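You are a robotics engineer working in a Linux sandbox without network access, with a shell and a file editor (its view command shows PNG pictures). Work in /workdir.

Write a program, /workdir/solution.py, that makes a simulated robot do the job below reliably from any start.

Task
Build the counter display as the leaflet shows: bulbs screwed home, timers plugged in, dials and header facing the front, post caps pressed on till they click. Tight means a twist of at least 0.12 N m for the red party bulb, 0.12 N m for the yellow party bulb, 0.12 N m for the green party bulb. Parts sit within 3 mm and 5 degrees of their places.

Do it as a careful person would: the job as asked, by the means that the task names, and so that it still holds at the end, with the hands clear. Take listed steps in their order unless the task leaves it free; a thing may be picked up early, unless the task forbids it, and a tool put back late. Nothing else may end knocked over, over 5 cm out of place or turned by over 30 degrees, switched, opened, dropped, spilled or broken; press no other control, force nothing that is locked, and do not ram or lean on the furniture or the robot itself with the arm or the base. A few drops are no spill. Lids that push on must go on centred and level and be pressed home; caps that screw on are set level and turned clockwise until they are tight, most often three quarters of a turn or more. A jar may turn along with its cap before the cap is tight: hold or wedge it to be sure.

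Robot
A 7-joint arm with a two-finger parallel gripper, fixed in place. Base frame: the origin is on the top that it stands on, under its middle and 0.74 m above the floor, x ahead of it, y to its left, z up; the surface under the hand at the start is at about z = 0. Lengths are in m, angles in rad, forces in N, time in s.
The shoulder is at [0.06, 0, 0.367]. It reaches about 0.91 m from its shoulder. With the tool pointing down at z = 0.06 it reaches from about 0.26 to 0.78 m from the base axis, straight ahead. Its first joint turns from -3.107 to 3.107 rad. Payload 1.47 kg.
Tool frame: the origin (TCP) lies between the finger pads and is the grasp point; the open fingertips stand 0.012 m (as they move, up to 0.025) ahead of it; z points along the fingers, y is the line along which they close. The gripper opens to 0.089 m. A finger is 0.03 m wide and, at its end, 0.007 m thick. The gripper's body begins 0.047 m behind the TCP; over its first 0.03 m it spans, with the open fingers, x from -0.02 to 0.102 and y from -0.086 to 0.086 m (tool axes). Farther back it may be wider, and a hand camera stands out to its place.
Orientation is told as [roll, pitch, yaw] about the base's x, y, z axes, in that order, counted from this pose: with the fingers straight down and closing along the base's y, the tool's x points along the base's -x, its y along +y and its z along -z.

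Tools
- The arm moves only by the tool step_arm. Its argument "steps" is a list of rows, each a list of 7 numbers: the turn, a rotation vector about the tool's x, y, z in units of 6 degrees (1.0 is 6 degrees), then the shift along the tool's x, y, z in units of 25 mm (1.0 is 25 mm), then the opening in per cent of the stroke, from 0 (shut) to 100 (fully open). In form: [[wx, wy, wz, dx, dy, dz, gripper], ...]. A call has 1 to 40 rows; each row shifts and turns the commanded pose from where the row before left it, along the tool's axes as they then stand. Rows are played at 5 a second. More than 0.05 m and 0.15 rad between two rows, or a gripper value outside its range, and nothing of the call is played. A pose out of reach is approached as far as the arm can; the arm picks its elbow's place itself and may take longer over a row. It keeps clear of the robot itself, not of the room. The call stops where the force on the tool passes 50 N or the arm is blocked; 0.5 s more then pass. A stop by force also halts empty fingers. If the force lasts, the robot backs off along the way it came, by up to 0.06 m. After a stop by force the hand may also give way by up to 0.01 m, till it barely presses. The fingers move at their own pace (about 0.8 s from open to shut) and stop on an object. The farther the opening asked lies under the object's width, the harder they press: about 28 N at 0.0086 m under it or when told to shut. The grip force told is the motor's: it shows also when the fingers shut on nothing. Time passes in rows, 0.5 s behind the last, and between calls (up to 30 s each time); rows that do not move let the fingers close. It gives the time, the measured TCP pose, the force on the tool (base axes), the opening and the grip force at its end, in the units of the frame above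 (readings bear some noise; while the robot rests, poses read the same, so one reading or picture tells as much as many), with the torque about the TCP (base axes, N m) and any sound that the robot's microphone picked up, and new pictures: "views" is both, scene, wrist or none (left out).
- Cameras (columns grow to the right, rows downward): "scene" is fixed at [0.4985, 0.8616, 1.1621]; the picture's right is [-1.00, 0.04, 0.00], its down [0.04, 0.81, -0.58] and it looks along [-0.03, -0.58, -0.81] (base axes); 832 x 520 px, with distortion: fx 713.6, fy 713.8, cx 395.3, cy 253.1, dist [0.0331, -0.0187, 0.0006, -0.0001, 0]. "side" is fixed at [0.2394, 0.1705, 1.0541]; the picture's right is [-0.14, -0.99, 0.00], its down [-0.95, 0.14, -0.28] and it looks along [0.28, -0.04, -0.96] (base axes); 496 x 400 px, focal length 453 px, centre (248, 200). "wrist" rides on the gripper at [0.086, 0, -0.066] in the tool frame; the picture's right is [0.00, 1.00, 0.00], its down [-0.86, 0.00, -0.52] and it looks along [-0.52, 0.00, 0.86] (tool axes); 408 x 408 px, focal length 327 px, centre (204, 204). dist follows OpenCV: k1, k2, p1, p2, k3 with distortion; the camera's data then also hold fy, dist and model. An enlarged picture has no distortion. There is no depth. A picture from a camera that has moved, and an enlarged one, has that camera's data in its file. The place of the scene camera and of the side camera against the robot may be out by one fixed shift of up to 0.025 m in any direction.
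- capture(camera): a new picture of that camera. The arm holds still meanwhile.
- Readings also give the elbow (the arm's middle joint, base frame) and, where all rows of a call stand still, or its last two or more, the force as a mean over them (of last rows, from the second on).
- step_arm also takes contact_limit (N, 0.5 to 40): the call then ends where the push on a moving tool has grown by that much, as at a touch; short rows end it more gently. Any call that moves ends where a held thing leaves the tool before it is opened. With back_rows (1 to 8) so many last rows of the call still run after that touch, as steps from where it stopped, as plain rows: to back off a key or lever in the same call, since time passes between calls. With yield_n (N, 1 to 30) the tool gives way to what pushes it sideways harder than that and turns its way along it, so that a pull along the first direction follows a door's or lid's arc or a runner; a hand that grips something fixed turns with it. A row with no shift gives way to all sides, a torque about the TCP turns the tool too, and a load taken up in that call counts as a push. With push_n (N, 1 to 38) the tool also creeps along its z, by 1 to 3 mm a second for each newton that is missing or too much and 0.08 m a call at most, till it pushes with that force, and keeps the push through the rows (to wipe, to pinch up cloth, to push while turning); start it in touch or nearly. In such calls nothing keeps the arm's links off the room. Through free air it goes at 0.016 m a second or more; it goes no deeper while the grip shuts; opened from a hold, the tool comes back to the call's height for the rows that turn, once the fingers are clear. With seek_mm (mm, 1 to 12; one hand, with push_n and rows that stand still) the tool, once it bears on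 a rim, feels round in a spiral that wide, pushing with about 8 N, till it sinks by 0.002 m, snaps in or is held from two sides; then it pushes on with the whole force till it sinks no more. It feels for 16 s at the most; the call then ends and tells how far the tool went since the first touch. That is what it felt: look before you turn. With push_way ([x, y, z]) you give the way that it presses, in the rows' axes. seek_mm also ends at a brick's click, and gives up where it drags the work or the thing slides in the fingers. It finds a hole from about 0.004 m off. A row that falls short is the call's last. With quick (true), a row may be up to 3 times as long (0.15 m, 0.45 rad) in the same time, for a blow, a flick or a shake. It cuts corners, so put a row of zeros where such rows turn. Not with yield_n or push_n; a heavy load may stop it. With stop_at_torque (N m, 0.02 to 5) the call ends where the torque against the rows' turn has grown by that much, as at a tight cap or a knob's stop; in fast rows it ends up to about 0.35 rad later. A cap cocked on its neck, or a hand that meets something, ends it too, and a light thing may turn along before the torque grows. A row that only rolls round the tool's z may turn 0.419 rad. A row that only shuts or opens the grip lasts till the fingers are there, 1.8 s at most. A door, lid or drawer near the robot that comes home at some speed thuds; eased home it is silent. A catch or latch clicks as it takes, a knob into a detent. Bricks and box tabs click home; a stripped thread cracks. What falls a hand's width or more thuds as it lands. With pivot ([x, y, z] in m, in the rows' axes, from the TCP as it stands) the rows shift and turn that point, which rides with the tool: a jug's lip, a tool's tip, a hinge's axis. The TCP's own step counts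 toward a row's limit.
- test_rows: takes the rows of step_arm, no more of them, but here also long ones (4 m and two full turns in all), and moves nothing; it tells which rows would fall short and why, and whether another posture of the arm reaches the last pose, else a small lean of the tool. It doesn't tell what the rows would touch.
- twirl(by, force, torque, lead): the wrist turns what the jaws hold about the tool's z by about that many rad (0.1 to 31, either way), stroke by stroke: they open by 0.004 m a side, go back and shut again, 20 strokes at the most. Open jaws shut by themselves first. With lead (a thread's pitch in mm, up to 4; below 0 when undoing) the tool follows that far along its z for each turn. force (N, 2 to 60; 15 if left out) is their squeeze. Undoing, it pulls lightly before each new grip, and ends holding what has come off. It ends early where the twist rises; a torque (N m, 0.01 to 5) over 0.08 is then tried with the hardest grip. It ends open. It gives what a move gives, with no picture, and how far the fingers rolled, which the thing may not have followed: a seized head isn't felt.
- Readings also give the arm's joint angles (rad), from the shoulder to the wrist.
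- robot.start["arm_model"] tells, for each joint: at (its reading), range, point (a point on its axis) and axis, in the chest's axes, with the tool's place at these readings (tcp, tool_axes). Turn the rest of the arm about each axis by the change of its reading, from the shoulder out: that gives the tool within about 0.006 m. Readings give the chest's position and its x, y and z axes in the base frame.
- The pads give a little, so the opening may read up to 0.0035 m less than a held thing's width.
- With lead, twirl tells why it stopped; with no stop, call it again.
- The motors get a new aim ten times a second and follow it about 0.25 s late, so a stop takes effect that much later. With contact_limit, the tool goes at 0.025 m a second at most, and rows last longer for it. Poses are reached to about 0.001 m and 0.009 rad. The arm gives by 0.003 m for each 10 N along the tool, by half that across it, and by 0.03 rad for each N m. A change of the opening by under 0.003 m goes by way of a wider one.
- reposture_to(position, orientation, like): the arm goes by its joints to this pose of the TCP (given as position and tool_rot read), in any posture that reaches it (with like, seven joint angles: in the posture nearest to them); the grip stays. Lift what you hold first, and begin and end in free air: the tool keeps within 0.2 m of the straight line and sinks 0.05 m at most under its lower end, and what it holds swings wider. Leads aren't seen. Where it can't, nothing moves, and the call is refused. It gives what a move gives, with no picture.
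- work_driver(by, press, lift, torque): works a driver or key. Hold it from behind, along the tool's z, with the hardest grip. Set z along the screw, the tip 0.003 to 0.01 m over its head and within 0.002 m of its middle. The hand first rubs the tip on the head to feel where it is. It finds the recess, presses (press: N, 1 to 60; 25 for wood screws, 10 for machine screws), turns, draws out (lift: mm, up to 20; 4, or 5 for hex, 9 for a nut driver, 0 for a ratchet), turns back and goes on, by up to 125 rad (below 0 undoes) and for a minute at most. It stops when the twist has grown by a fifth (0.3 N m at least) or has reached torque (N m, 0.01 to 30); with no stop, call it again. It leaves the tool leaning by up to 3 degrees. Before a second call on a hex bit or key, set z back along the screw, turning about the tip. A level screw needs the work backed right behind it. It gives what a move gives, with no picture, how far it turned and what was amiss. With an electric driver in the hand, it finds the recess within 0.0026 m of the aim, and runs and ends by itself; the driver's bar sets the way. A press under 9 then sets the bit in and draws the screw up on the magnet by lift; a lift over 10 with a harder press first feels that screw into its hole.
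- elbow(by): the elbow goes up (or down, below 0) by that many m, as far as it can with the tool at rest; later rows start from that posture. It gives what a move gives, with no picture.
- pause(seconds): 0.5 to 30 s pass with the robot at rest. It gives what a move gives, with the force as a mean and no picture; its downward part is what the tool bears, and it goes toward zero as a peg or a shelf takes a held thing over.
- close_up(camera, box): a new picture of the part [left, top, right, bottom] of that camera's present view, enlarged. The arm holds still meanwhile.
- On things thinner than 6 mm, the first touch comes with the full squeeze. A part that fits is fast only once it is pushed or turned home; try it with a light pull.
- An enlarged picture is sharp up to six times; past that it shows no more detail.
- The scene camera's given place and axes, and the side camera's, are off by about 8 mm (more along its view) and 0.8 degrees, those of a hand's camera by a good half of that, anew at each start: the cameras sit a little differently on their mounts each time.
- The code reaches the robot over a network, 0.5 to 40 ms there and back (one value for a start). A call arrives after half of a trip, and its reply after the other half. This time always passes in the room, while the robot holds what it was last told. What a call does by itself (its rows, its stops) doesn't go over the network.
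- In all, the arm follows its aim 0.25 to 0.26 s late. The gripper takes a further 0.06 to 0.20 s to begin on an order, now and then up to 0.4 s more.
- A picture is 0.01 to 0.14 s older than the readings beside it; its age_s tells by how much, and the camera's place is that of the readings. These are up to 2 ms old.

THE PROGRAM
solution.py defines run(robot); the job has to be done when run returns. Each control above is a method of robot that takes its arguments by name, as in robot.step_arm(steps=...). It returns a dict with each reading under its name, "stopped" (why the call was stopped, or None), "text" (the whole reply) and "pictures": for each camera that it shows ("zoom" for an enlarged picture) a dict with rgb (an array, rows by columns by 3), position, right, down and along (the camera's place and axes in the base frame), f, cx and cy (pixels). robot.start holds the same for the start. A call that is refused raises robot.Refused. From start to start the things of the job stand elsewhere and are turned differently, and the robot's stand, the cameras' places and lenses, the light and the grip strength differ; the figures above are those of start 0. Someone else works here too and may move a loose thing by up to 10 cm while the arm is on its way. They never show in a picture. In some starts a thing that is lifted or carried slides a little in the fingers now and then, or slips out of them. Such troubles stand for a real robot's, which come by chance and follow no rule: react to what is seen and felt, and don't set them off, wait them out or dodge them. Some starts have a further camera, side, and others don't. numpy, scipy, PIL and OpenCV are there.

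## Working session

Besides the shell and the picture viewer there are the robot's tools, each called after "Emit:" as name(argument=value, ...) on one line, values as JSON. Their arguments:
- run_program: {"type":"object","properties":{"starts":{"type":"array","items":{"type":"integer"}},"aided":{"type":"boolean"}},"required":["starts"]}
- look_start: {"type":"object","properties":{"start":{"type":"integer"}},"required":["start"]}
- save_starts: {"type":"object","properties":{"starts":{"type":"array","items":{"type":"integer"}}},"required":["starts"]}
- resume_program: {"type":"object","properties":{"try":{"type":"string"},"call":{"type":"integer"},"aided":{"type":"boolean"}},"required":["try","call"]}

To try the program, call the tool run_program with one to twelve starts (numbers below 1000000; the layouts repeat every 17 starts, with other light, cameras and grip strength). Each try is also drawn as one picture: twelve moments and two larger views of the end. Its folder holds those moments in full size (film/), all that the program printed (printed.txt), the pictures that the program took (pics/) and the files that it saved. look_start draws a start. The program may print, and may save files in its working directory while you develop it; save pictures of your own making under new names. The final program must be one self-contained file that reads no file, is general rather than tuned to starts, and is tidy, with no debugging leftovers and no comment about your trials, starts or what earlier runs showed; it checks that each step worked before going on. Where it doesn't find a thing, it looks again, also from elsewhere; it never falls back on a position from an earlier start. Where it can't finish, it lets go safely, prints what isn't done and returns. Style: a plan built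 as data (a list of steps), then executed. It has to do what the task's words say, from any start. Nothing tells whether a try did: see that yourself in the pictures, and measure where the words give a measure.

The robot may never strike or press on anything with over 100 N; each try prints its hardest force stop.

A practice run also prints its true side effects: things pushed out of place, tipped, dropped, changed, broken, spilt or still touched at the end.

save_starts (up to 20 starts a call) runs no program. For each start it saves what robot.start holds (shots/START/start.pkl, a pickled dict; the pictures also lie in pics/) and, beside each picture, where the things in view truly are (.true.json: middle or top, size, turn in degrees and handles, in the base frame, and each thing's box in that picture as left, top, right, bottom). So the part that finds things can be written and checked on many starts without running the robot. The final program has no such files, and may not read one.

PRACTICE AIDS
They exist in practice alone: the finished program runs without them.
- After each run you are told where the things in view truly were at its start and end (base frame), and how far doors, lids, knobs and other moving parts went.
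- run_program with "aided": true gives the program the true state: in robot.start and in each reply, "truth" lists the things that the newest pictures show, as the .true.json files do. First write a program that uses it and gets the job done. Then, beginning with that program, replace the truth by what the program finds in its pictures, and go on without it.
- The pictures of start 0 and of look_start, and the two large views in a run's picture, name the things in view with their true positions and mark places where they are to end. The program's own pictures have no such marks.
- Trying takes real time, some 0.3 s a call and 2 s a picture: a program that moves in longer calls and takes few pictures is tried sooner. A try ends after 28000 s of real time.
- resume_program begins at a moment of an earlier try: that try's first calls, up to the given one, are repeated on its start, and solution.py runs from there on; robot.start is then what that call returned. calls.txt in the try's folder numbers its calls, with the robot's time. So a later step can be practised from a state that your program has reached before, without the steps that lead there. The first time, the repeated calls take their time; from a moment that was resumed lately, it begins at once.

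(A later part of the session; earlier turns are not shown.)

Emit:
run_program(starts=[34,36,37,40,41,48], aided=true)

```text
start 34: the program ran to its end; ended at 851 s after 467 calls; force stops 0; side effects: none; picture: runs/026_start34/film.png
truly, at the start (base frame, m): grooved post middle [0.694, 0.289, 0.098], turned -135.0 degrees; grooved post middle [0.764, 0.218, 0.098], turned -135.0 degrees; header board middle [0.786, 0.296, 0.074], turned -45.0 degrees; red price ticket middle [0.697, 0.172, 0.027], turned -135.0 degrees; yellow price ticket middle [0.747, 0.123, 0.027], turned -135.0 degrees; green price ticket middle [0.648, 0.222, 0.027], turned -135.0 degrees; post cap middle [0.63, 0.331, 0.018], turned -135.0 degrees; post cap middle [0.581, 0.282, 0.018], turned -135.0 degrees; red party bulb middle [0.372, -0.224, 0.048], turned -34.0 degrees; yellow party bulb middle [0.255, -0.079, 0.048], turned -135.0 degrees; green party bulb middle [0.319, -0.142, 0.048], turned -135.0 degrees; dial timer middle [0.199, -0.185, 0.04], turned -135.0 degrees; dial timer middle [0.291, -0.277, 0.04], turned -135.0 degrees
truly, at the end (base frame, m): grooved post middle [0.572, 0.117, 0.124], turned -135.0 degrees; grooved post middle [0.4, -0.051, 0.124], turned 44.0 degrees; header board middle [0.486, 0.033, 0.135], turned -136.0 degrees; red price ticket middle [0.445, 0.177, 0.053], turned -136.0 degrees; yellow price ticket middle [0.393, 0.127, 0.053], turned -136.0 degrees; green price ticket middle [0.342, 0.077, 0.053], turned -136.0 degrees; post cap middle [0.4, -0.051, 0.212], turned 134.0 degrees; post cap middle [0.572, 0.117, 0.212], turned -136.0 degrees; red party bulb middle [0.495, 0.127, 0.083], turned 28.0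 degrees; yellow party bulb middle [0.443, 0.077, 0.083], turned -119.0 degrees; green party bulb middle [0.392, 0.026, 0.083], turned -102.0 degrees; dial timer middle [0.319, -0.007, 0.066], turned -136.0 degrees; dial timer middle [0.531, 0.2, 0.066], turned -136.0 degrees; display plinth middle [0.44, 0.08, 0.04], turned -136.0 degrees; display kit board middle [0.492, 0.031, 0.019], turned -135.0 degrees
                                                                                                                                                                                                                                                                                                                                                                                                                                                                                                                                                                                                                                                                                                                                                                                                                                                                                                                                                                                                                                                                                                                                                                                                                                                                                                                                                                                                                                                                                                                                                                                                                                                                                                                                                                                                                                                                                                                                                                                                                                                                   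                                                                                                                                                                                                                                                                                                                                                                                                                                                                               NOT DONE [] [] calls 467 real 842 cpu 157 pics 78

start 36: the program ran to its end; ended at 821 s after 442 calls; force stops 0; side effects: none; picture: runs/026_start36/film.png
truly, at the start (base frame, m): grooved post middle [0.286, 0.445, 0.098], turned -90.0 degrees; grooved post middle [0.386, 0.445, 0.098], turned -90.0 degrees; header board middle [0.346, 0.515, 0.074], turned 0.0 degrees; red price ticket middle [0.371, 0.365, 0.027], turned -90.0 degrees; yellow price ticket middle [0.441, 0.365, 0.027], turned -90.0 degrees; green price ticket middle [0.301, 0.365, 0.027], turned -90.0 degrees; post cap middle [0.211, 0.43, 0.018], turned -90.0 degrees; post cap middle [0.206, 0.375, 0.018], turned 6.0 degrees; red party bulb middle [0.425, -0.144, 0.048], turned -33.0 degrees; yellow party bulb middle [0.236, -0.125, 0.048], turned -90.0 degrees; green party bulb middle [0.326, -0.125, 0.048], turned -90.0 degrees; dial timer middle [0.271, -0.24, 0.04], turned -90.0 degrees; dial timer middle [0.395, -0.255, 0.04], turned -45.0 degrees; display leaflet middle [0.596, 0.12, 0.133], turned -90.0 degrees; display kit board middle [0.326, 0.12, 0.019], turned -90.0 degrees; display plinth middle [0.256, 0.12, 0.04], turned -90.0 degrees
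truly, at the end (base frame, m): grooved post middle [0.321, 0.239, 0.124], turned -90.0 degrees; grooved post middle [0.32, -0.001, 0.124], turned 90.0 degrees; header board middle [0.321, 0.12, 0.135], turned -90.0 degrees; red price ticket middle [0.189, 0.191, 0.053], turned -90.0 degrees; yellow price ticket middle [0.189, 0.119, 0.053], turned -90.0 degrees; green price ticket middle [0.189, 0.047, 0.053], turned -90.0 degrees; post cap middle [0.321, 0.239, 0.212], turned -90.0 degrees; post cap middle [0.32, -0.001, 0.212], turned -90.0 degrees; red party bulb middle [0.259, 0.191, 0.083], turned 28.0 degrees; yellow party bulb middle [0.259, 0.119, 0.083], turned -27.0 degrees; green party bulb middle [0.259, 0.047, 0.083], turned -72.0 degrees; dial timer middle [0.232, 0.268, 0.066], turned -90.0 degrees; dial timer middle [0.233, -0.029, 0.066], turned -90.0 degrees; display plinth middle [0.254, 0.119, 0.04], turned -90.0 degrees; display kit board middle [0.326, 0.12, 0.019], turned -90.0 degrees
                                                                                                                                                                                                                                                                                                                                                                                                                                                                                                                                                                                                                                                                                                                                                                                                                                                                                                                                                                                                                                                                                                                                                                                                                                                                                                                                                                                                                            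                                                                                                                                                                                                                                                                                                                                                                                                                                                                                                                                                                                                                                                                                                                                                                                                                                                                                                                                                                                                                                                                                                                      NOT DONE [] [] calls 442 real 807 cpu 150 pics 73

start 37: the program ran to its end; ended at 888 s after 474 calls; force stops 0; side effects: none; picture: runs/026_start37/film.png
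truly, at the start (base frame, m): grooved post middle [0.286, 0.645, 0.098], turned -90.0 degrees; grooved post middle [0.386, 0.645, 0.098], turned -90.0 degrees; header board middle [0.346, 0.715, 0.074], turned 0.0 degrees; red price ticket middle [0.371, 0.565, 0.027], turned -90.0 degrees; yellow price ticket middle [0.441, 0.565, 0.027], turned -90.0 degrees; green price ticket middle [0.301, 0.565, 0.027], turned -90.0 degrees; post cap middle [0.211, 0.63, 0.018], turned -90.0 degrees; post cap middle [0.211, 0.56, 0.018], turned -90.0 degrees; red party bulb middle [0.436, 0.068, 0.048], turned 159.0 degrees; yellow party bulb middle [0.236, 0.08, 0.048], turned -89.0 degrees; green party bulb middle [0.326, 0.075, 0.048], turned -90.0 degrees; dial timer middle [0.254, 0.032, 0.035], turned 126.0 degrees; dial timer middle [0.398, -0.031, 0.04], turned 12.0 degrees; display leaflet middle [0.596, 0.32, 0.133], turned -90.0 degrees; display kit board middle [0.326, 0.32, 0.019], turned -90.0 degrees; display plinth middle [0.256, 0.32, 0.04], turned -90.0 degrees
truly, at the end (base frame, m): grooved post middle [0.323, 0.438, 0.124], turned -90.0 degrees; grooved post middle [0.322, 0.198, 0.124], turned 90.0 degrees; header board middle [0.322, 0.318, 0.135], turned -90.0 degrees; red price ticket middle [0.19, 0.39, 0.053], turned -90.0 degrees; yellow price ticket middle [0.19, 0.318, 0.053], turned -90.0 degrees; green price ticket middle [0.19, 0.246, 0.053], turned -90.0 degrees; post cap middle [0.322, 0.198, 0.212], turned -90.0 degrees; post cap middle [0.323, 0.438, 0.212], turned -90.0 degrees; red party bulb middle [0.261, 0.39, 0.083], turned -156.0 degrees; yellow party bulb middle [0.261, 0.318, 0.083], turned -86.0 degrees; green party bulb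 middle [0.261, 0.246, 0.083], turned -59.0 degrees; dial timer middle [0.233, 0.171, 0.067], turned -90.0 degrees; dial timer middle [0.235, 0.467, 0.066], turned -90.0 degrees; display plinth middle [0.256, 0.318, 0.04], turned -90.0 degrees; display kit board middle [0.326, 0.32, 0.019], turned -90.0 degrees; display leaflet middle [0.596, 0.32, 0.133], turned -90.0 degrees
                                                                                                                                                                                                                                                                                                                                                                                                                                                                                                                                                                                                                                                                                                                                                                                                                                                                                                                                                                                                                                                                                                                                                                                                                                                                                                                                                                                                                                                                                                                                                                                                                                                                                                                                                                                                                                                                                                                                                                                                                                                                                                    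                                                                                                                                                                                                                                                                                                                                                                                                                                              NOT DONE [] [] calls 474 real 866 cpu 199 pics 84

start 40: the program ran to its end; ended at 853 s after 470 calls; force stops 0; side effects: none; picture: runs/026_start40/film.png
truly, at the start (base frame, m): grooved post middle [0.658, 0.254, 0.098], turned -135.0 degrees; grooved post middle [0.729, 0.183, 0.098], turned -135.0 degrees; header board middle [0.75, 0.261, 0.074], turned -45.0 degrees; red price ticket middle [0.662, 0.137, 0.027], turned -135.0 degrees; yellow price ticket middle [0.711, 0.088, 0.027], turned -135.0 degrees; green price ticket middle [0.612, 0.187, 0.027], turned -135.0 degrees; post cap middle [0.595, 0.296, 0.018], turned -135.0 degrees; post cap middle [0.545, 0.233, 0.018], turned -40.0 degrees; red party bulb middle [0.347, -0.241, 0.048], turned -135.0 degrees; yellow party bulb middle [0.22, -0.114, 0.048], turned -135.0 degrees; green party bulb middle [0.284, -0.178, 0.048], turned -135.0 degrees; dial timer middle [0.163, -0.22, 0.04], turned -135.0 degrees; dial timer middle [0.264, -0.314, 0.04], turned 11.0 degrees; display plinth middle [0.407, 0.045, 0.04], turned -135.0 degrees; display kit board middle [0.457, -0.004, 0.019], turned -135.0 degrees
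truly, at the end (base frame, m): grooved post middle [0.539, 0.083, 0.124], turned -135.0 degrees; grooved post middle [0.369, -0.086, 0.124], turned 45.0 degrees; header board middle [0.455, -0.001, 0.135], turned -135.0 degrees; red price ticket middle [0.412, 0.143, 0.053], turned -135.0 degrees; yellow price ticket middle [0.36, 0.092, 0.053], turned -135.0 degrees; green price ticket middle [0.31, 0.041, 0.053], turned -135.0 degrees; post cap middle [0.539, 0.083, 0.212], turned -135.0 degrees; post cap middle [0.369, -0.086, 0.212], turned -135.0 degrees; red party bulb middle [0.462, 0.093, 0.083], turned -71.0 degrees; yellow party bulb middle [0.411, 0.042, 0.083], turned -105.0 degrees; green party bulb middle [0.36, -0.009, 0.083], turned -100.0 degrees; dial timer middle [0.287, -0.043, 0.066], turned -135.0 degrees; dial timer middle [0.497, 0.166, 0.066], turned -135.0 degrees; display plinth middle [0.407, 0.046, 0.04], turned -135.0 degrees; display kit board middle [0.457, -0.004, 0.019], turned -135.0 degrees
                                                                                                                                                                                                                                                                                                                                                                                                                                                                                                                                                                                                                                                                                                                                                                                                                                                                                                                                                                                                                                                                                                                                                                                                                                                                                                                                                                                                          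                                                                                                                                                                                                                                                                                                                                                                                                                                                                                                                                                                                                                                                                                                                                                                                                                                                                                                                                                                                                                                                                                                                                        NOT DONE [] [] calls 470 real 822 cpu 150 pics 74

start 41: the program ran to its end; ended at 923 s after 500 calls; force stops 0; side effects: none; picture: runs/026_start41/film.png
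truly, at the start (base frame, m): grooved post middle [0.286, 0.145, 0.098], turned -90.0 degrees; grooved post middle [0.386, 0.145, 0.098], turned -90.0 degrees; header board middle [0.346, 0.215, 0.074], turned 0.0 degrees; red price ticket middle [0.371, 0.065, 0.027], turned -90.0 degrees; yellow price ticket middle [0.441, 0.065, 0.027], turned -90.0 degrees; green price ticket middle [0.301, 0.065, 0.027], turned -90.0 degrees; post cap middle [0.211, 0.13, 0.018], turned -90.0 degrees; post cap middle [0.211, 0.06, 0.018], turned -90.0 degrees; red party bulb middle [0.416, -0.425, 0.048], turned -90.0 degrees; yellow party bulb middle [0.254, -0.442, 0.048], turned -141.0 degrees; green party bulb middle [0.326, -0.425, 0.048], turned -90.0 degrees; dial timer middle [0.271, -0.54, 0.04], turned -90.0 degrees; dial timer middle [0.401, -0.54, 0.04], turned -90.0 degrees; display leaflet middle [0.596, -0.18, 0.133], turned -90.0 degrees; display kit board middle [0.326, -0.18, 0.019], turned -90.0 degrees; display plinth middle [0.256, -0.18, 0.04], turned -90.0 degrees
truly, at the end (base frame, m): grooved post middle [0.322, -0.299, 0.124], turned 90.0 degrees; grooved post middle [0.322, -0.06, 0.124], turned -90.0 degrees; header board middle [0.322, -0.18, 0.135], turned -90.0 degrees; red price ticket middle [0.191, -0.107, 0.053], turned -90.0 degrees; yellow price ticket middle [0.191, -0.179, 0.053], turned -90.0 degrees; green price ticket middle [0.191, -0.251, 0.053], turned -90.0 degrees; post cap middle [0.322, -0.06, 0.212], turned -90.0 degrees; post cap middle [0.322, -0.299, 0.212], turned -179.0 degrees; red party bulb middle [0.261, -0.108, 0.083], turned -56.0 degrees; yellow party bulb middle [0.261, -0.18, 0.083], turned -124.0 degrees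; green party bulb middle [0.261, -0.252, 0.083], turned -91.0 degrees; dial timer middle [0.234, -0.032, 0.066], turned -90.0 degrees; dial timer middle [0.234, -0.329, 0.066], turned -90.0 degrees; display plinth middle [0.256, -0.18, 0.04], turned -90.0 degrees; display kit board middle [0.326, -0.18, 0.019], turned -90.0 degrees
                                                                                                                                                                                                                                                                                                                                                                                                                                                                                                                                                                                                                                                                                                                                                                                                                                                                                                                                                                                                                                                                                                                                                                                                                                                                                                                                                                                                                                                                                                                                                                                                                                                                                                                                                                                                                                                                                                                                                                                                                                                                                                                                                 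                                                                                                                                                                                                                                                                                                                                                                                                 NOT DONE [] [] calls 500 real 890 cpu 163 pics 82

start 48: the program ran to its end; ended at 1139 s after 621 calls; force stops 0; side effects: none; picture: runs/026_start48/film.png
truly, at the start (base frame, m): grooved post middle [0.286, 0.345, 0.098], turned -90.0 degrees; grooved post middle [0.386, 0.345, 0.098], turned -90.0 degrees; header board middle [0.346, 0.415, 0.074], turned 0.0 degrees; red price ticket middle [0.371, 0.265, 0.027], turned -90.0 degrees; yellow price ticket middle [0.441, 0.265, 0.027], turned -90.0 degrees; green price ticket middle [0.301, 0.265, 0.027], turned -90.0 degrees; post cap middle [0.231, 0.336, 0.018], turned -117.0 degrees; post cap middle [0.211, 0.26, 0.018], turned -90.0 degrees; red party bulb middle [0.432, -0.241, 0.048], turned 42.0 degrees; yellow party bulb middle [0.236, -0.225, 0.048], turned -90.0 degrees; green party bulb middle [0.312, -0.244, 0.048], turned 47.0 degrees; dial timer middle [0.271, -0.34, 0.04], turned -90.0 degrees; dial timer middle [0.401, -0.34, 0.04], turned -90.0 degrees; display leaflet middle [0.596, 0.02, 0.133], turned -90.0 degrees; display kit board middle [0.326, 0.02, 0.019], turned -90.0 degrees; display plinth middle [0.256, 0.02, 0.04], turned -90.0 degrees
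truly, at the end (base frame, m): grooved post middle [0.324, 0.141, 0.124], turned -90.0 degrees; grooved post middle [0.323, -0.098, 0.124], turned 90.0 degrees; header board middle [0.323, 0.022, 0.135], turned -90.0 degrees; red price ticket middle [0.192, 0.094, 0.053], turned 90.0 degrees; yellow price ticket middle [0.192, 0.023, 0.053], turned -90.0 degrees; green price ticket middle [0.191, -0.05, 0.053], turned -90.0 degrees; post cap middle [0.324, 0.141, 0.212], turned 180.0 degrees; post cap middle [0.323, -0.098, 0.212], turned 180.0 degrees; red party bulb middle [0.263, 0.094, 0.083], turned 76.0 degrees; yellow party bulb middle [0.262, 0.022, 0.083], turned -57.0 degrees; green party bulb middle [0.262, -0.05, 0.083], turned 64.0 degrees; dial timer middle [0.236, 0.171, 0.066], turned -90.0 degrees; dial timer middle [0.235, -0.127, 0.066], turned -90.0 degrees; display plinth middle [0.257, 0.022, 0.04], turned -90.0 degrees; display kit board middle [0.326, 0.02, 0.019], turned -90.0 degrees
                                                                                                                                                                                                                                                                                                                                                                                                                                                                                                                                                                                                                                                                                                                                                                                                                                                                                                                                                                                                                                                                                                                                                                                                                                                                                                                                                                                                                           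                                                                                                                                                                                                                                                                                                                                                                                                                                                                                                                                                                                                                                                                                                                                                                                                                                                                                                                                                                                                                                                                                                                     NOT DONE [] [] calls 621 real 1053 cpu 202 pics 110
```

```bash
cd /workdir; LIM=4 python3 dev/brief.py 26 | cut -c1-165
```

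```text
##### /workdir/runs/026_start34
== screw in the red bulb call 28 t=79
 ~slide 42 close_up red bulb [ 1.3 0. -3.1] tilt 1
 hold 41 foot shift [ 1. -0.3 -3.2] turn [ 0.4 -1.3 0. ] err [-0.9 -1.1 0.9] yaw - tilt 1.2/1 sup 0.64 n 100
 ~slide 43 red bulb [-0.7 0.8 3.7] tilt 1
 touch 44 foot [-72.7 4. 56.1] goal [-72. 5. 56.5] F [ 1. 3.7 -0.7]
 sunk 47 7.4 of 11.5
== screw in the yellow bulb call 84 t=189
 ~slide 97 close_up yellow bulb [ 2. 0.5 -3.1] tilt 1
 hold 96 foot shift [ 1.9 -0.1 -3.3] turn [ 0.3 -0.2 0. ] err [ 0.4 -0. 0.5] yaw - tilt 0.3/1 sup 0.84 n 138
 ~slide 98 yellow bulb [-2.4 -0.2 3.6] tilt 1
 sunk 102 8.4 of 11.5
== screw in the green bulb call 141 t=294
 ~slide 154 close_up green bulb [ 2.6 1. -3.5] tilt 0
 hold 153 foot shift [ 1.8 -0. -3.9] turn [ 0.1 -0.8 -0. ] err [ 0.1 -0.5 0.6] yaw - tilt 1.2/0 sup 0.80 n 56
 ~slide 155 green bulb [-1.9 -1. 4. ] tilt 1
 sunk 159 7.5 of 11.5
 stroke 168 twist 0.02 F [ -2.4 -11.7 -0.3] gap 44.5 q7 1.45 tcp [ 74.8 4.8 107.1] [0.09]
 confirm 198 True views 1 0.76 err [-0.4 0.1 -0.2] yaw - tilt 1.6/0 true off [ 1.5 -1.4 0.5] sup 0.91 n 60
== plug in the left timer call 198 t=396
 ~slide 210 close_up dial timer [ 2.6 0.7 -2.4] tilt 1
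 hold 209 foot shift [ 2.3 0.1 -4. ] turn [-0.2 -0.1 0. ] err [-0.3 -0.7 0.8] yaw 0 tilt 0.3/1 sup 0.41 n 60
 ~slide 211 dial timer [-2.6 -0.5 2.7] tilt 1
 touch 212 foot [-148.1 -19.6 53.2] goal [-148. -22. 50.] F [ 1.6 -0.3 -2.5]
 sunk 214 11.0 of 19.0
== plug in the right timer call 226 t=463
 ~slide 238 close_up dial timer [ 2.2 0.5 -4.3] tilt 1
 hold 237 foot shift [ 3.5 0.1 -4. ] turn [-0.2 0.9 0.1] err [-0.3 -0.2 0.2] yaw 0 tilt 1.0/1 sup 0.40 n 54
 ~slide 239 dial timer [-2.2 -1.2 3.8] tilt 1
 confirm 245 True views 1 0.77 err [-0.4 1.7 2.1] yaw 0 tilt 1.2/0 true off [ 0.6 -2.5 -0. ] sup 0.83 n 84
== slot in the red ticket call 245 t=491
 ~slide 259 close_up red ticket [ 1. -0.1 -3.8] tilt 1
 hold 258 foot shift [ 1.1 0.1 -3.1] turn [-0.1 0.4 0. ] err [ 0.1 0.3 -0.6] yaw 0 tilt 0.5/1 sup 0.58 n 87
 plinth [ 1.1 -1.6] sup 1.00 n 48
 ~slide 260 red ticket [-1. -0.8 3.5] tilt 0
 touch 261 foot [-71.3 -66.3 37.6] goal [-72. -66. 37.2] F [ 0.1 -0.1 0.6]
 sunk 264 6.6 of 9.2
== slot in the yellow ticket call 270 t=532
 touch 290 foot [ -0.9 -66.4 45.3] goal [ -9.1 -66. 46.2] F [ 0.4 -0.6 0.2]
== slot in the green ticket call 297 t=576
 ~slide 315 close_up green ticket [ 3.5 -0.4 -4.2] tilt 2
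 hold 314 foot shift [ 2.3 0.1 -3.7] turn [-0. 1.2 -0.1] err [ 0. -2.3 -0.5] yaw 0 tilt 1.6/2 sup 0.69 n 101
 ~slide 316 green ticket [-3.5 0.1 3.6] tilt 0
 touch 317 foot [ 71.9 -64.8 44. ] goal [ 72. -66. 37.2] F [-0.5 -1.3 0. ]
 ~slide 321 close_up green ticket [ 2.2 -0.1 -3.6] tilt 0
 ~slide 322 green ticket [-2.3 0.1 3.6] tilt 0
 touch 323 foot [ 72.8 -64.4 37.8] goal [ 72. -65.3 37.2] F [ 0.2 -0.8 -0.7]
 sunk 326 6.4 of 9.2
== stand up the left post call 332 t=628
 ~slide 347 close_up grooved post [ 1.5 0.7 -2.8] tilt 0
 hold 346 foot shift [ 1. -0.3 -3.1] turn [0.1 0. 0. ] err [ 0.6 -0.2 -1.1] yaw 0 tilt 0.3/0 sup 0.79 n 87
 ~slide 348 grooved post [-2.5 -0.5 2.9] tilt 0
 sunk 353 31.9 of 35.0
== stand up the right post call 358 t=665
 ~slide 372 close_up grooved post [ 2.3 -0.3 -3.9] tilt 0
 hold 371 foot shift [ 0.8 0.1 -4.3] turn [ 0. -0.2 -0. ] err [-0.7 -0.8 0. ] yaw 0 tilt 0.5/0 sup 0.48 n 53
 ~slide 373 grooved post [-2.2 1. 3.2] tilt 0
 sunk 378 31.2 of 35.0
== press on the left cap call 411 t=759
 ~slide 424 close_up post cap [ 1.5 -0.8 -3.1] tilt 2
 hold 423 foot shift [ 2.5 -0.4 -4.2] turn [ 0.1 3. -0.1] err [-0.2 -0.4 0.2] yaw 0 tilt 3.0/2 sup 0.57 n 40
 ~slide 425 post cap [-0.9 0.4 2.5] tilt 3
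 sunk 427 5.1 of 9.0
== press on the right cap call 432 t=791
 ~slide 445 close_up post cap [ 1.7 1.2 -3.5] tilt 1
 hold 444 foot shift [-0.2 0.5 -3.7] turn [-0. -5.8 -0. ] err [ 0.8 -0.1 -1.9] yaw 0 tilt 5.7/1 sup 0.51 n 35
 ~slide 446 post cap [-1.4 -0.4 3.8] tilt 1
 ~slide 450 close_up post cap [ 1.8 0.7 -4.3] tilt 6
 hold 449 foot shift [ 1.2 -0.1 -0.9] turn [ 0. 3.4 -0. ] err [ 0.2 -0.8 -1. ] yaw 0 tilt 3.3/6 sup 0.56 n 38
 ~slide 451 post cap [-2. -1.6 3.9] tilt 3
 sunk 453 5.8 of 9.0
== look over call 458
 NOT DONE [] [] calls 467 real 842 cpu 157 pics 78
##### /workdir/runs/026_start36
 study 17 - 21 dial timer True at [381. 137. 35.] views 2 err [-0.3 -0.5 -3. ] yaw 0 tilt 0.0/0 sup 0.93 n 187 cpu 13
== screw in the yellow bulb call 80 t=185
 stroke 105 twist 0.00 F [ 7.9 -7.7 0.7] gap 44.1 q7 1.22 tcp [ 1.6 5.4 103.3] [0.09]
 stroke 113 twist 0.03 F [ 7. -4.4 0.7] gap 43.9 q7 1.25 tcp [ 1.5 5.5 104.3] [0.087]
 stroke 117 twist 0.03 F [ 5.4 -7.5 0.6] gap 44.5 q7 1.25 tcp [ 1.8 5.7 103.9] [0.086]
== screw in the green bulb call 135 t=290
 stroke 168 twist 0.04 F [ 0. -8.7 -0.3] gap 44.4 q7 1.77 tcp [ 73. 4.6 103.8] [0.087]
 stroke 176 twist 0.03 F [ 0.1 -7.1 -0.3] gap 43.9 q7 1.72 tcp [ 72.7 4.5 103.6] [0.084]
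 stroke 180 twist -0.01 F [-1.4 -6.5 0.7] gap 43.9 q7 1.71 tcp [ 73.2 4.7 104.1] [0.083]
== slot in the red ticket call 230 t=460
 ~slide 244 red ticket [-0.2 0.6 3.3] tilt 13
 touch 248 foot [-73.2 -66. 46.2] goal [-81.1 -66. 46.2] F [ 0.5 -1.1 0.6]
 touch 250 foot [-71.8 -65.4 38. ] goal [-71.7 -66. 38. ] F [ 0.3 -0.1 0.3]
 sunk 253 6.2 of 9.2
== slot in the yellow ticket call 258 t=509
 touch 275 foot [ 3. -66.5 48.6] goal [ 3.3 -66. 46.2] F [ 0. -0.1 0.4]
 touch 278 foot [ -0.9 -64.3 46. ] goal [ -9.1 -65. 46.2] F [-0.8 -0.7 0.3]
== slot in the green ticket call 287 t=558
 hold 303 foot shift [ 1.2 -0.2 -0.9] turn [-0.2 2.5 0.1] err [-0.9 -2.3 -0.2] yaw 0 tilt 2.4/2 sup 0.97 n 124
 touch 306 foot [ 72.8 -66.1 42.9] goal [ 72. -66. 37.2] F [-0.2 -0.4 0.3]
 touch 312 foot [ 72.2 -66. 41.2] goal [ 72. -65.3 37.2] F [ 0.1 0.2 -0.3]
== stand up the left post call 320 t=612
 hold 334 foot shift [-2. 0.2 2.9] turn [-0.2 -1.3 0. ] err [-0.2 -0.5 -3.2] yaw 0 tilt 1.2/0 sup 0.61 n 73
 sunk 339 37.9 of 35.0
== slide in the header call 367 t=687
 ~slide 379 header board [ 0.3 -0.6 3.9] tilt 5
 touch 384 foot [ -5.1 65.8 214.4] goal [-14.5 66. 215.4] F [ 0.4 -0.9 0.2]
 touch 385 foot [ -5.3 65.1 214.7] goal [-14.5 66. 215.4] F [ 0.3 -1.9 -1.2]
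 sunk 391 138.2 of 142.0
== look over call 435
 NOT DONE [] [] calls 442 real 807 cpu 150 pics 73
##### /workdir/runs/026_start37
 study 13 - 17 red bulb True at [259. 191. 35.] views 2 err [ 0.5 -2.4 0.8] yaw - tilt 9.6/0 sup 0.89 n 101 cpu 8
 study 17 - 21 dial timer True at [371. 146. 35.] views 2 err [ 0.8 0.1 -3. ] yaw 0 tilt 0.0/0 sup 0.94 n 191 cpu 11
== screw in the red bulb call 32 t=99
 spot 38 red bulb True err [ 0.5 -2.8 1. ] yaw - tilt 9.9/0 sup 0.90 n 52
 hold 45 foot shift [ 3.1 8.2 -0.5] turn [-9.1 3.2 -0.3] err [ 0.6 -0.8 1.2] yaw - tilt 9.7/10 sup 0.76 n 71
 stroke 61 twist -0.02 F [8.1 2.4 0.5] gap 44.2 q7 1.19 tcp [-71.7 6.7 104.3] [0.09]
 confirm 91 True views 1 0.71 err [ 0.4 -0.2 1.6] yaw - tilt 0.3/0 true off [-0.7 0.3 0.5] sup 0.87 n 58
== screw in the yellow bulb call 91 t=216
 spot 96 yellow bulb True err [-2.9 0. 0. ] yaw - tilt 2.8/11 sup 0.73 n 54
 hold 103 foot shift [-12.4 -2.5 2. ] turn [ 2.1 -13.8 0.2] err [ 0.4 -0.4 0.8] yaw - tilt 13.9/13 sup 0.72 n 109
== plug in the right timer call 227 t=464
 choose 229 lean 30 seat 90 roll 0 w 32 stopover [ 23. 190. 53.] tilt 89
 choose 235 lean 30 seat 90 roll 0 w 36 stopover [-77. 190. 53.] tilt 89
 touch 245 foot [-80.1 189.7 54.5] goal [-80. 189.9 42.9] F [ 1. -0.8 0.3]
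 choose 249 lean 30 seat 60 roll 0 w 52 stopover [126. 160. 9.] tilt 23
 plinth [-0. -2.2] sup 0.87 n 52
 touch 268 foot [147.7 -23. 57. ] goal [148. -22. 50.] F [-0.4 0. 0.7]
 ~stopped 269 stopped in row 2: it sank and bears again, or is held from two sides
 confirm 275 True views 1 0.15 err [ 1.2 -1.7 -1. ] yaw -1 tilt 0.5/0 true off [-1.4 2.1 1. ] sup 0.75 n 77
== slot in the red ticket call 275 t=551
 touch 292 foot [-72.7 -65.2 39.6] goal [-72. -66. 37.2] F [ 2.1 1. -1.3]
 confirm 300 True views 2 0.69 err [ 0.6 -0.3 0.5] yaw 0 tilt 3.4/0 true off [-0.3 2. -0. ] sup 0.68 n 93
== slot in the yellow ticket call 300 t=594
 plinth [0.5 2.3] sup 0.98 n 50
 touch 317 foot [ -0.8 -66.6 45.8] goal [ -9.1 -66. 46.2] F [-1.2 -0.9 0.2]
== slot in the green ticket call 325 t=636
 touch 343 foot [ 71.4 -66.8 41.6] goal [ 72. -66. 37.2] F [-0.8 -0.4 0.3]
== stand up the right post call 374 t=709
 spot 380 grooved post True err [-3.4 -1.2 -0.5] yaw -2 tilt 2.4/0 sup 0.75 n 66
 hold 387 foot shift [-7.5 0.5 -1.4] turn [-0.3 -2.4 -0.1] err [ 0.6 -0.2 0. ] yaw 0 tilt 2.6/2 sup 0.52 n 52
== look over call 465
 NOT DONE [] [] calls 474 real 866 cpu 199 pics 84
##### /workdir/runs/026_start40
 study 15 - 19 dial timer True at [374. 177. 35.] views 2 err [-0.7 0.6 -3. ] yaw 0 tilt 0.0/0 sup 0.93 n 188 cpu 13
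== plug in the right timer call 206 t=410
 hold 218 foot shift [-1.6 -0.4 2.2] turn [-0. -3.3 -0.1] err [-0.5 1.1 0. ] yaw 0 tilt 3.4/4 sup 0.41 n 64
== slot in the red ticket call 226 t=439
 hold 240 foot shift [-1.4 -0.5 0.1] turn [-0. 0.5 -0.2] err [-1.6 -0.2 -0.6] yaw 0 tilt 0.3/1 sup 0.72 n 117
 touch 243 foot [-72.7 -66. 43.4] goal [-72. -66. 37.2] F [ 0. -0.7 0. ]
 touch 249 foot [-73.6 -65.7 43.6] goal [-72. -65.3 37.2] F [-0.5 -0.3 0.3]
 touch 255 foot [-72.1 -67.9 40.8] goal [-72. -66.7 37.2] F [-0.4 0.5 0.6]
== slot in the green ticket call 286 t=540
 ~slide 303 green ticket [-1.7 -0.1 3.6] tilt 13
 touch 305 foot [ 71.9 -65.9 45.4] goal [ 62.9 -66. 46.2] F [-1.6 -1.1 0.2]
 touch 306 foot [ 71.6 -66.2 46.1] goal [ 62.9 -66. 46.2] F [-1.7 -0.4 0.4]
 touch 308 foot [ 72.6 -65.7 39.1] goal [ 73.1 -66. 38. ] F [0.1 1.2 0.9]
 sunk 311 5.2 of 9.2
 touch 317 foot [-244.6 44. 13.3] goal [-245.4 44.1 -1. ] F [ 0.7 -0.9 0.4]
slot in the green ticket: it does not find its groove
== stand up the right post call 369 t=678
 ~slide 380 grooved post [0.2 0.9 4.5] tilt 0
 hold 383 foot shift [-2.3 0.2 4.8] turn [-0.2 -0.6 -0. ] err [-0.7 -0.1 -0.6] yaw 0 tilt 0.3/0 sup 0.64 n 69
== slide in the header call 393 t=719
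 touch 411 foot [ -2.7 66.6 215.5] goal [-14.5 66. 215.4] F [-0.3 0.3 0. ]
 touch 412 foot [ -3.4 66.1 216.2] goal [-14.5 66. 215.4] F [-1. -1.2 -0.1]
 sunk 418 130.7 of 142.0
== press on the left cap call 423 t=772
 hold 435 foot shift [0. 0. 0.] turn [0. 0. 0.] err [-0.8 2. 0.1] yaw 0 tilt 0.4/1 sup 0.48 n 11
== look over call 463
 NOT DONE [] [] calls 470 real 822 cpu 150 pics 74
##### /workdir/runs/026_start41
 study 17 - 25 post cap True at [-304. -41. 35.] views 2 err [-1.2 2.2 -0. ] yaw 0 tilt 0.0/0 sup 0.84 n 77 cpu 7
== screw in the yellow bulb call 82 t=185
 stroke 107 twist 0.03 F [-7.9 -5.3 -0.7] gap 44.1 q7 1.46 tcp [ 0.8 3.9 102.5] [0.09]
== screw in the green bulb call 137 t=290
 stroke 178 twist 0.03 F [-0.4 -6.2 0.4] gap 44.0 q7 1.42 tcp [ 73.4 4.4 103.9] [0.084]
== plug in the left timer call 192 t=393
 ~slide 207 dial timer [-1.4 -0. -3.3] tilt 0
== plug in the right timer call 212 t=431
 ~slide 227 dial timer [-0.2 0.8 -5.1] tilt 0
 confirm 232 True views 1 0.68 err [-1. 0.4 1. ] yaw 0 tilt 2.3/0 true off [ 2.5 -0.3 0. ] sup 0.88 n 88
== slot in the red ticket call 232 t=464
 touch 249 foot [-75.2 -66.1 45.9] goal [-62.9 -66. 46.2] F [-0.9 -0.7 -0.7]
 touch 250 foot [-74.9 -66. 45.5] goal [-62.9 -66. 46.2] F [0.1 0.1 0.8]
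 touch 251 foot [-75.4 -66.1 42.9] goal [-76.3 -66. 40.2] F [-1.9 0.5 0.5]
 touch 252 foot [-74.2 -65.8 42.3] goal [-76.3 -66. 38. ] F [-2.9 -0.1 2.2]
slot in the red ticket: it does not find its groove
 ~refused 283 reposture_to it found no way there; nothing moved
== slot in the yellow ticket call 286 t=555
 touch 303 foot [ -3.1 -65.9 46.7] goal [ 9.1 -66. 46.2] F [-0.9 -0.7 -0.3]
 touch 304 foot [ -0.1 -65.7 47.3] goal [ 9.1 -66. 46.2] F [-2. -0.5 0.5]
 touch 305 foot [ 0.6 -65.8 46.7] goal [ 9.1 -66. 46.2] F [-1.6 0.6 0.4]
== slot in the green ticket call 312 t=600
 touch 330 foot [ 68.9 -65.5 48.8] goal [ 68.7 -66. 46.2] F [-1.8 -0.9 0.1]
 touch 333 foot [ 70.2 -66. 46.1] goal [ 81.1 -65. 46.2] F [-2.3 -0.5 -0.4]
 touch 334 foot [ 73.2 -65.8 46. ] goal [ 81.1 -65. 46.2] F [-3.8 -0.1 0.6]
 touch 335 foot [ 71.9 -65.6 41.4] goal [ 71.8 -65. 40.2] F [-2.3 -0.8 1.4]
== stand up the left post call 341 t=650
 hold 355 foot shift [ 2.6 -0.6 1.9] turn [0.1 2.3 0. ] err [ 0.2 0.2 -1.7] yaw 0 tilt 2.6/0 sup 0.82 n 84
 sunk 362 23.6 of 35.0
 ~moved 363 t=685 grooved post [-121. 69. 137.] -> [-120. 65. 124.] yaw -90.0 -90.0 tilt 0 tcp [-121. 72. 213.]
== stand up the right post call 367 t=689
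 hold 380 foot shift [-0.5 0.1 -1.5] turn [-0.1 -0.3 -0. ] err [-0.7 0.8 1.7] yaw 0 tilt 0.4/0 sup 0.67 n 70
== slide in the header call 390 t=728
 touch 407 foot [ -2.4 63.9 215.3] goal [-14.5 66. 215.4] F [ 1. -1.3 -0.9]
 touch 408 foot [ -3.7 65. 215. ] goal [-14.5 66. 215.4] F [ 0.8 -3.3 -1.2]
== press on the left cap call 417 t=778
 touch 431 foot [-120.1 67.3 212. ] goal [-120. 66. 205.] F [ 0.8 -0.3 2.9]
 confirm 443 True views 1 0.45 err [-0.7 2. 1.2] yaw 1 tilt 1.6/0 true off [ 0. -2.4 -0. ] sup 0.92 n 46
== press on the right cap call 443 t=830
 ~moved 450 t=841 post cap [-239. -46. 18.] -> [-281. 36. 18.] yaw -90.0 -103.0 tilt 0 tcp [-240. -37. 50.]
 spot 456 post cap False err [ 40.9 -81.1 0.1] yaw 14 tilt 0.0/0 sup 0.00 n 0
press on the right cap: the fingers did not close on the part
 hold 472 foot shift [ 1.7 -0.1 -2.2] turn [ 0. 2.7 -0. ] err [-0.5 2.2 1.2] yaw 0 tilt 2.6/0 sup 0.59 n 32
 confirm 480 True views 1 0.48 err [0.4 1.6 1.1] yaw 1 tilt 1.5/0 true off [-1. -1.9 0. ] sup 0.96 n 48
== look over call 480
 confirm 498 True views 1 0.40 err [0.1 1.6 0.9] yaw 0 tilt 1.0/0 true off [ 0. -2.4 -0. ] sup 0.86 n 43
 NOT DONE [] [] calls 500 real 890 cpu 163 pics 82
##### /workdir/runs/026_start48
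== screw in the red bulb call 29 t=83
 touch 45 foot [-71.6 5.5 60.3] goal [-72. 5. 56.5] F [-0.4 -0.3 -0.2]
 ~stopped 46 stopped in row 2: it sank and bears again, or is held from two sides
 stroke 56 twist 0.06 F [-3.8 11.1 -0.5] gap 43.3 q7 1.17 tcp [-71.6 5.1 103.7] [0.09]
== screw in the yellow bulb call 86 t=199
 touch 101 foot [ 0.4 5.1 60.2] goal [ 0. 5. 56.5] F [ 0. -0.1 0.5]
 ~stopped 102 stopped in row 2: it sank and bears again, or is held from two sides
 stroke 112 twist 0.05 F [ 1.3 11.8 -0.2] gap 43.6 q7 1.85 tcp [ 0.1 4.7 104.6] [0.09]
 stroke 116 twist 0.03 F [-1.5 -6.3 1.2] gap 44.5 q7 1.84 tcp [ 1.1 4.9 104.9] [0.088]
 stroke 120 twist 0.00 F [ 0.8 -8.8 -0.5] gap 44.1 q7 1.84 tcp [ 1.6 5.2 104.5] [0.087]
== screw in the green bulb call 142 t=311
 touch 157 foot [72.3 4. 59.3] goal [72. 5. 56.5] F [ 0.4 0.6 -0.6]
 stroke 167 twist 0.04 F [ 4. 9.2 -0.9] gap 44.0 q7 1.66 tcp [ 71.9 5.2 104.2] [0.09]
 stroke 171 twist 0.05 F [-1.1 -7.2 0.4] gap 44.5 q7 1.68 tcp [ 73.2 5. 104.8] [0.088]
 stroke 179 twist 0.02 F [ 2.1 -7.7 -0.7] gap 43.9 q7 1.68 tcp [ 73.1 5. 104.7] [0.086]
 stroke 183 twist 0.03 F [-1.4 -6.6 0.1] gap 44.3 q7 1.67 tcp [ 73.5 5. 104.5] [0.084]
== plug in the left timer call 197 t=416
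 ~slide 209 close_up dial timer [-1.9 1.2 -1.3] tilt 1
 confirm 217 True views 1 0.80 err [ 0.1 -0.8 1. ] yaw 1 tilt 2.9/0 true off [-1.5 2. -0. ] sup 0.68 n 68
== slot in the red ticket call 236 t=482
 ~slide 254 red ticket [0.3 0. 2.6] tilt 16
 touch 254 foot [-72.6 -66.3 45.8] goal [-81.1 -66. 46.2] F [-0.1 -0.4 1. ]
 touch 255 foot [-72.6 -66.4 45.8] goal [-81.1 -66. 46.2] F [ 0.9 -0.9 0.7]
 sunk 260 5.9 of 9.2
 touch 266 foot [-244.7 112.1 12.3] goal [-244.6 112.7 -0.9] F [ 0.4 -0.6 0.4]
slot in the red ticket: it does not find its groove
 touch 285 foot [-69.3 -66.2 53.9] goal [-68.7 -66. 46.2] F [-0.2 -0.1 0.6]
slot in the red ticket: it does not find its groove
 spot 305 red ticket False err [-1.7 1.1 13. ] yaw 0 tilt 0.1/0 sup 0.29 n 26
== slot in the yellow ticket call 337 t=667
 touch 354 foot [ -0.2 -65.7 44.9] goal [ 0. -66. 37.2] F [0.5 0.6 0.6]
 hold 357 foot shift [-0. -0. 0.1] turn [-0. -0.1 -0.1] err [-1. -1.6 -0.2] yaw 0 tilt 0.3/1 sup 0.98 n 126
 touch 360 foot [ -0.3 -65.1 44.9] goal [ 0. -65.3 37.2] F [ 1.1 0. -0.3]
 touch 366 foot [ 0.1 -67.3 42.9] goal [ 0. -66.7 37.2] F [-2.8 0.1 1. ]
 touch 372 foot [-244.3 181. 10. ] goal [-244.2 181.2 -1.4] F [-1. 0.2 1.5]
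slot in the yellow ticket: it does not find its seat
slot in the yellow ticket: it does not find its seat
 hold 423 foot shift [-1.3 0.1 -0.4] turn [-0.1 2.5 0.1] err [-1. -1.6 -0.3] yaw 0 tilt 2.3/2 sup 0.96 n 135
== slot in the green ticket call 445 t=847
 touch 464 foot [ 72.5 -65.8 44.8] goal [ 72. -66. 37.2] F [0.5 0.2 1. ]
 ~slide 469 green ticket [ 1.1 -0.1 2.6] tilt 0
 touch 470 foot [ 71.9 -65. 47.1] goal [ 72. -65.3 37.2] F [0.5 0.7 1.3]
 touch 476 foot [ 71.7 -67.9 40.5] goal [ 72. -66.7 37.2] F [-0.5 0.3 -0.9]
== stand up the left post call 483 t=908
 ~slide 498 close_up grooved post [-2.5 0.6 -0.5] tilt 0
== slide in the header call 530 t=985
 touch 547 foot [ -3.2 65.3 215.5] goal [-14.5 66. 215.4] F [ 0. -1.6 0.2]
== press on the left cap call 556 t=1034
 spot 569 post cap False err [-1.4 -0.5 1.7] yaw -1 tilt 14.1/0 sup 0.59 n 27
== press on the right cap call 590 t=1088
 hold 602 foot shift [-0.3 0. -2.2] turn [-0. 2.7 0. ] err [-0.6 2. 1.2] yaw 0 tilt 2.6/0 sup 1.00 n 31
 sunk 606 6.7 of 9.0
== slot in the yellow ticket call 618 t=1134
slot in the yellow ticket: there is no place to look from
slot in the yellow ticket: there is no place to look from
slot in the yellow ticket: there is no place to look from
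slot in the yellow ticket: there is no place to look from
== slot in the green ticket call 618 t=1134
slot in the green ticket: there is no place to look from
slot in the green ticket: there is no place to look from
slot in the green ticket: there is no place to look from
slot in the green ticket: there is no place to look from
 NOT DONE [] [] calls 621 real 1053 cpu 202 pics 110
```

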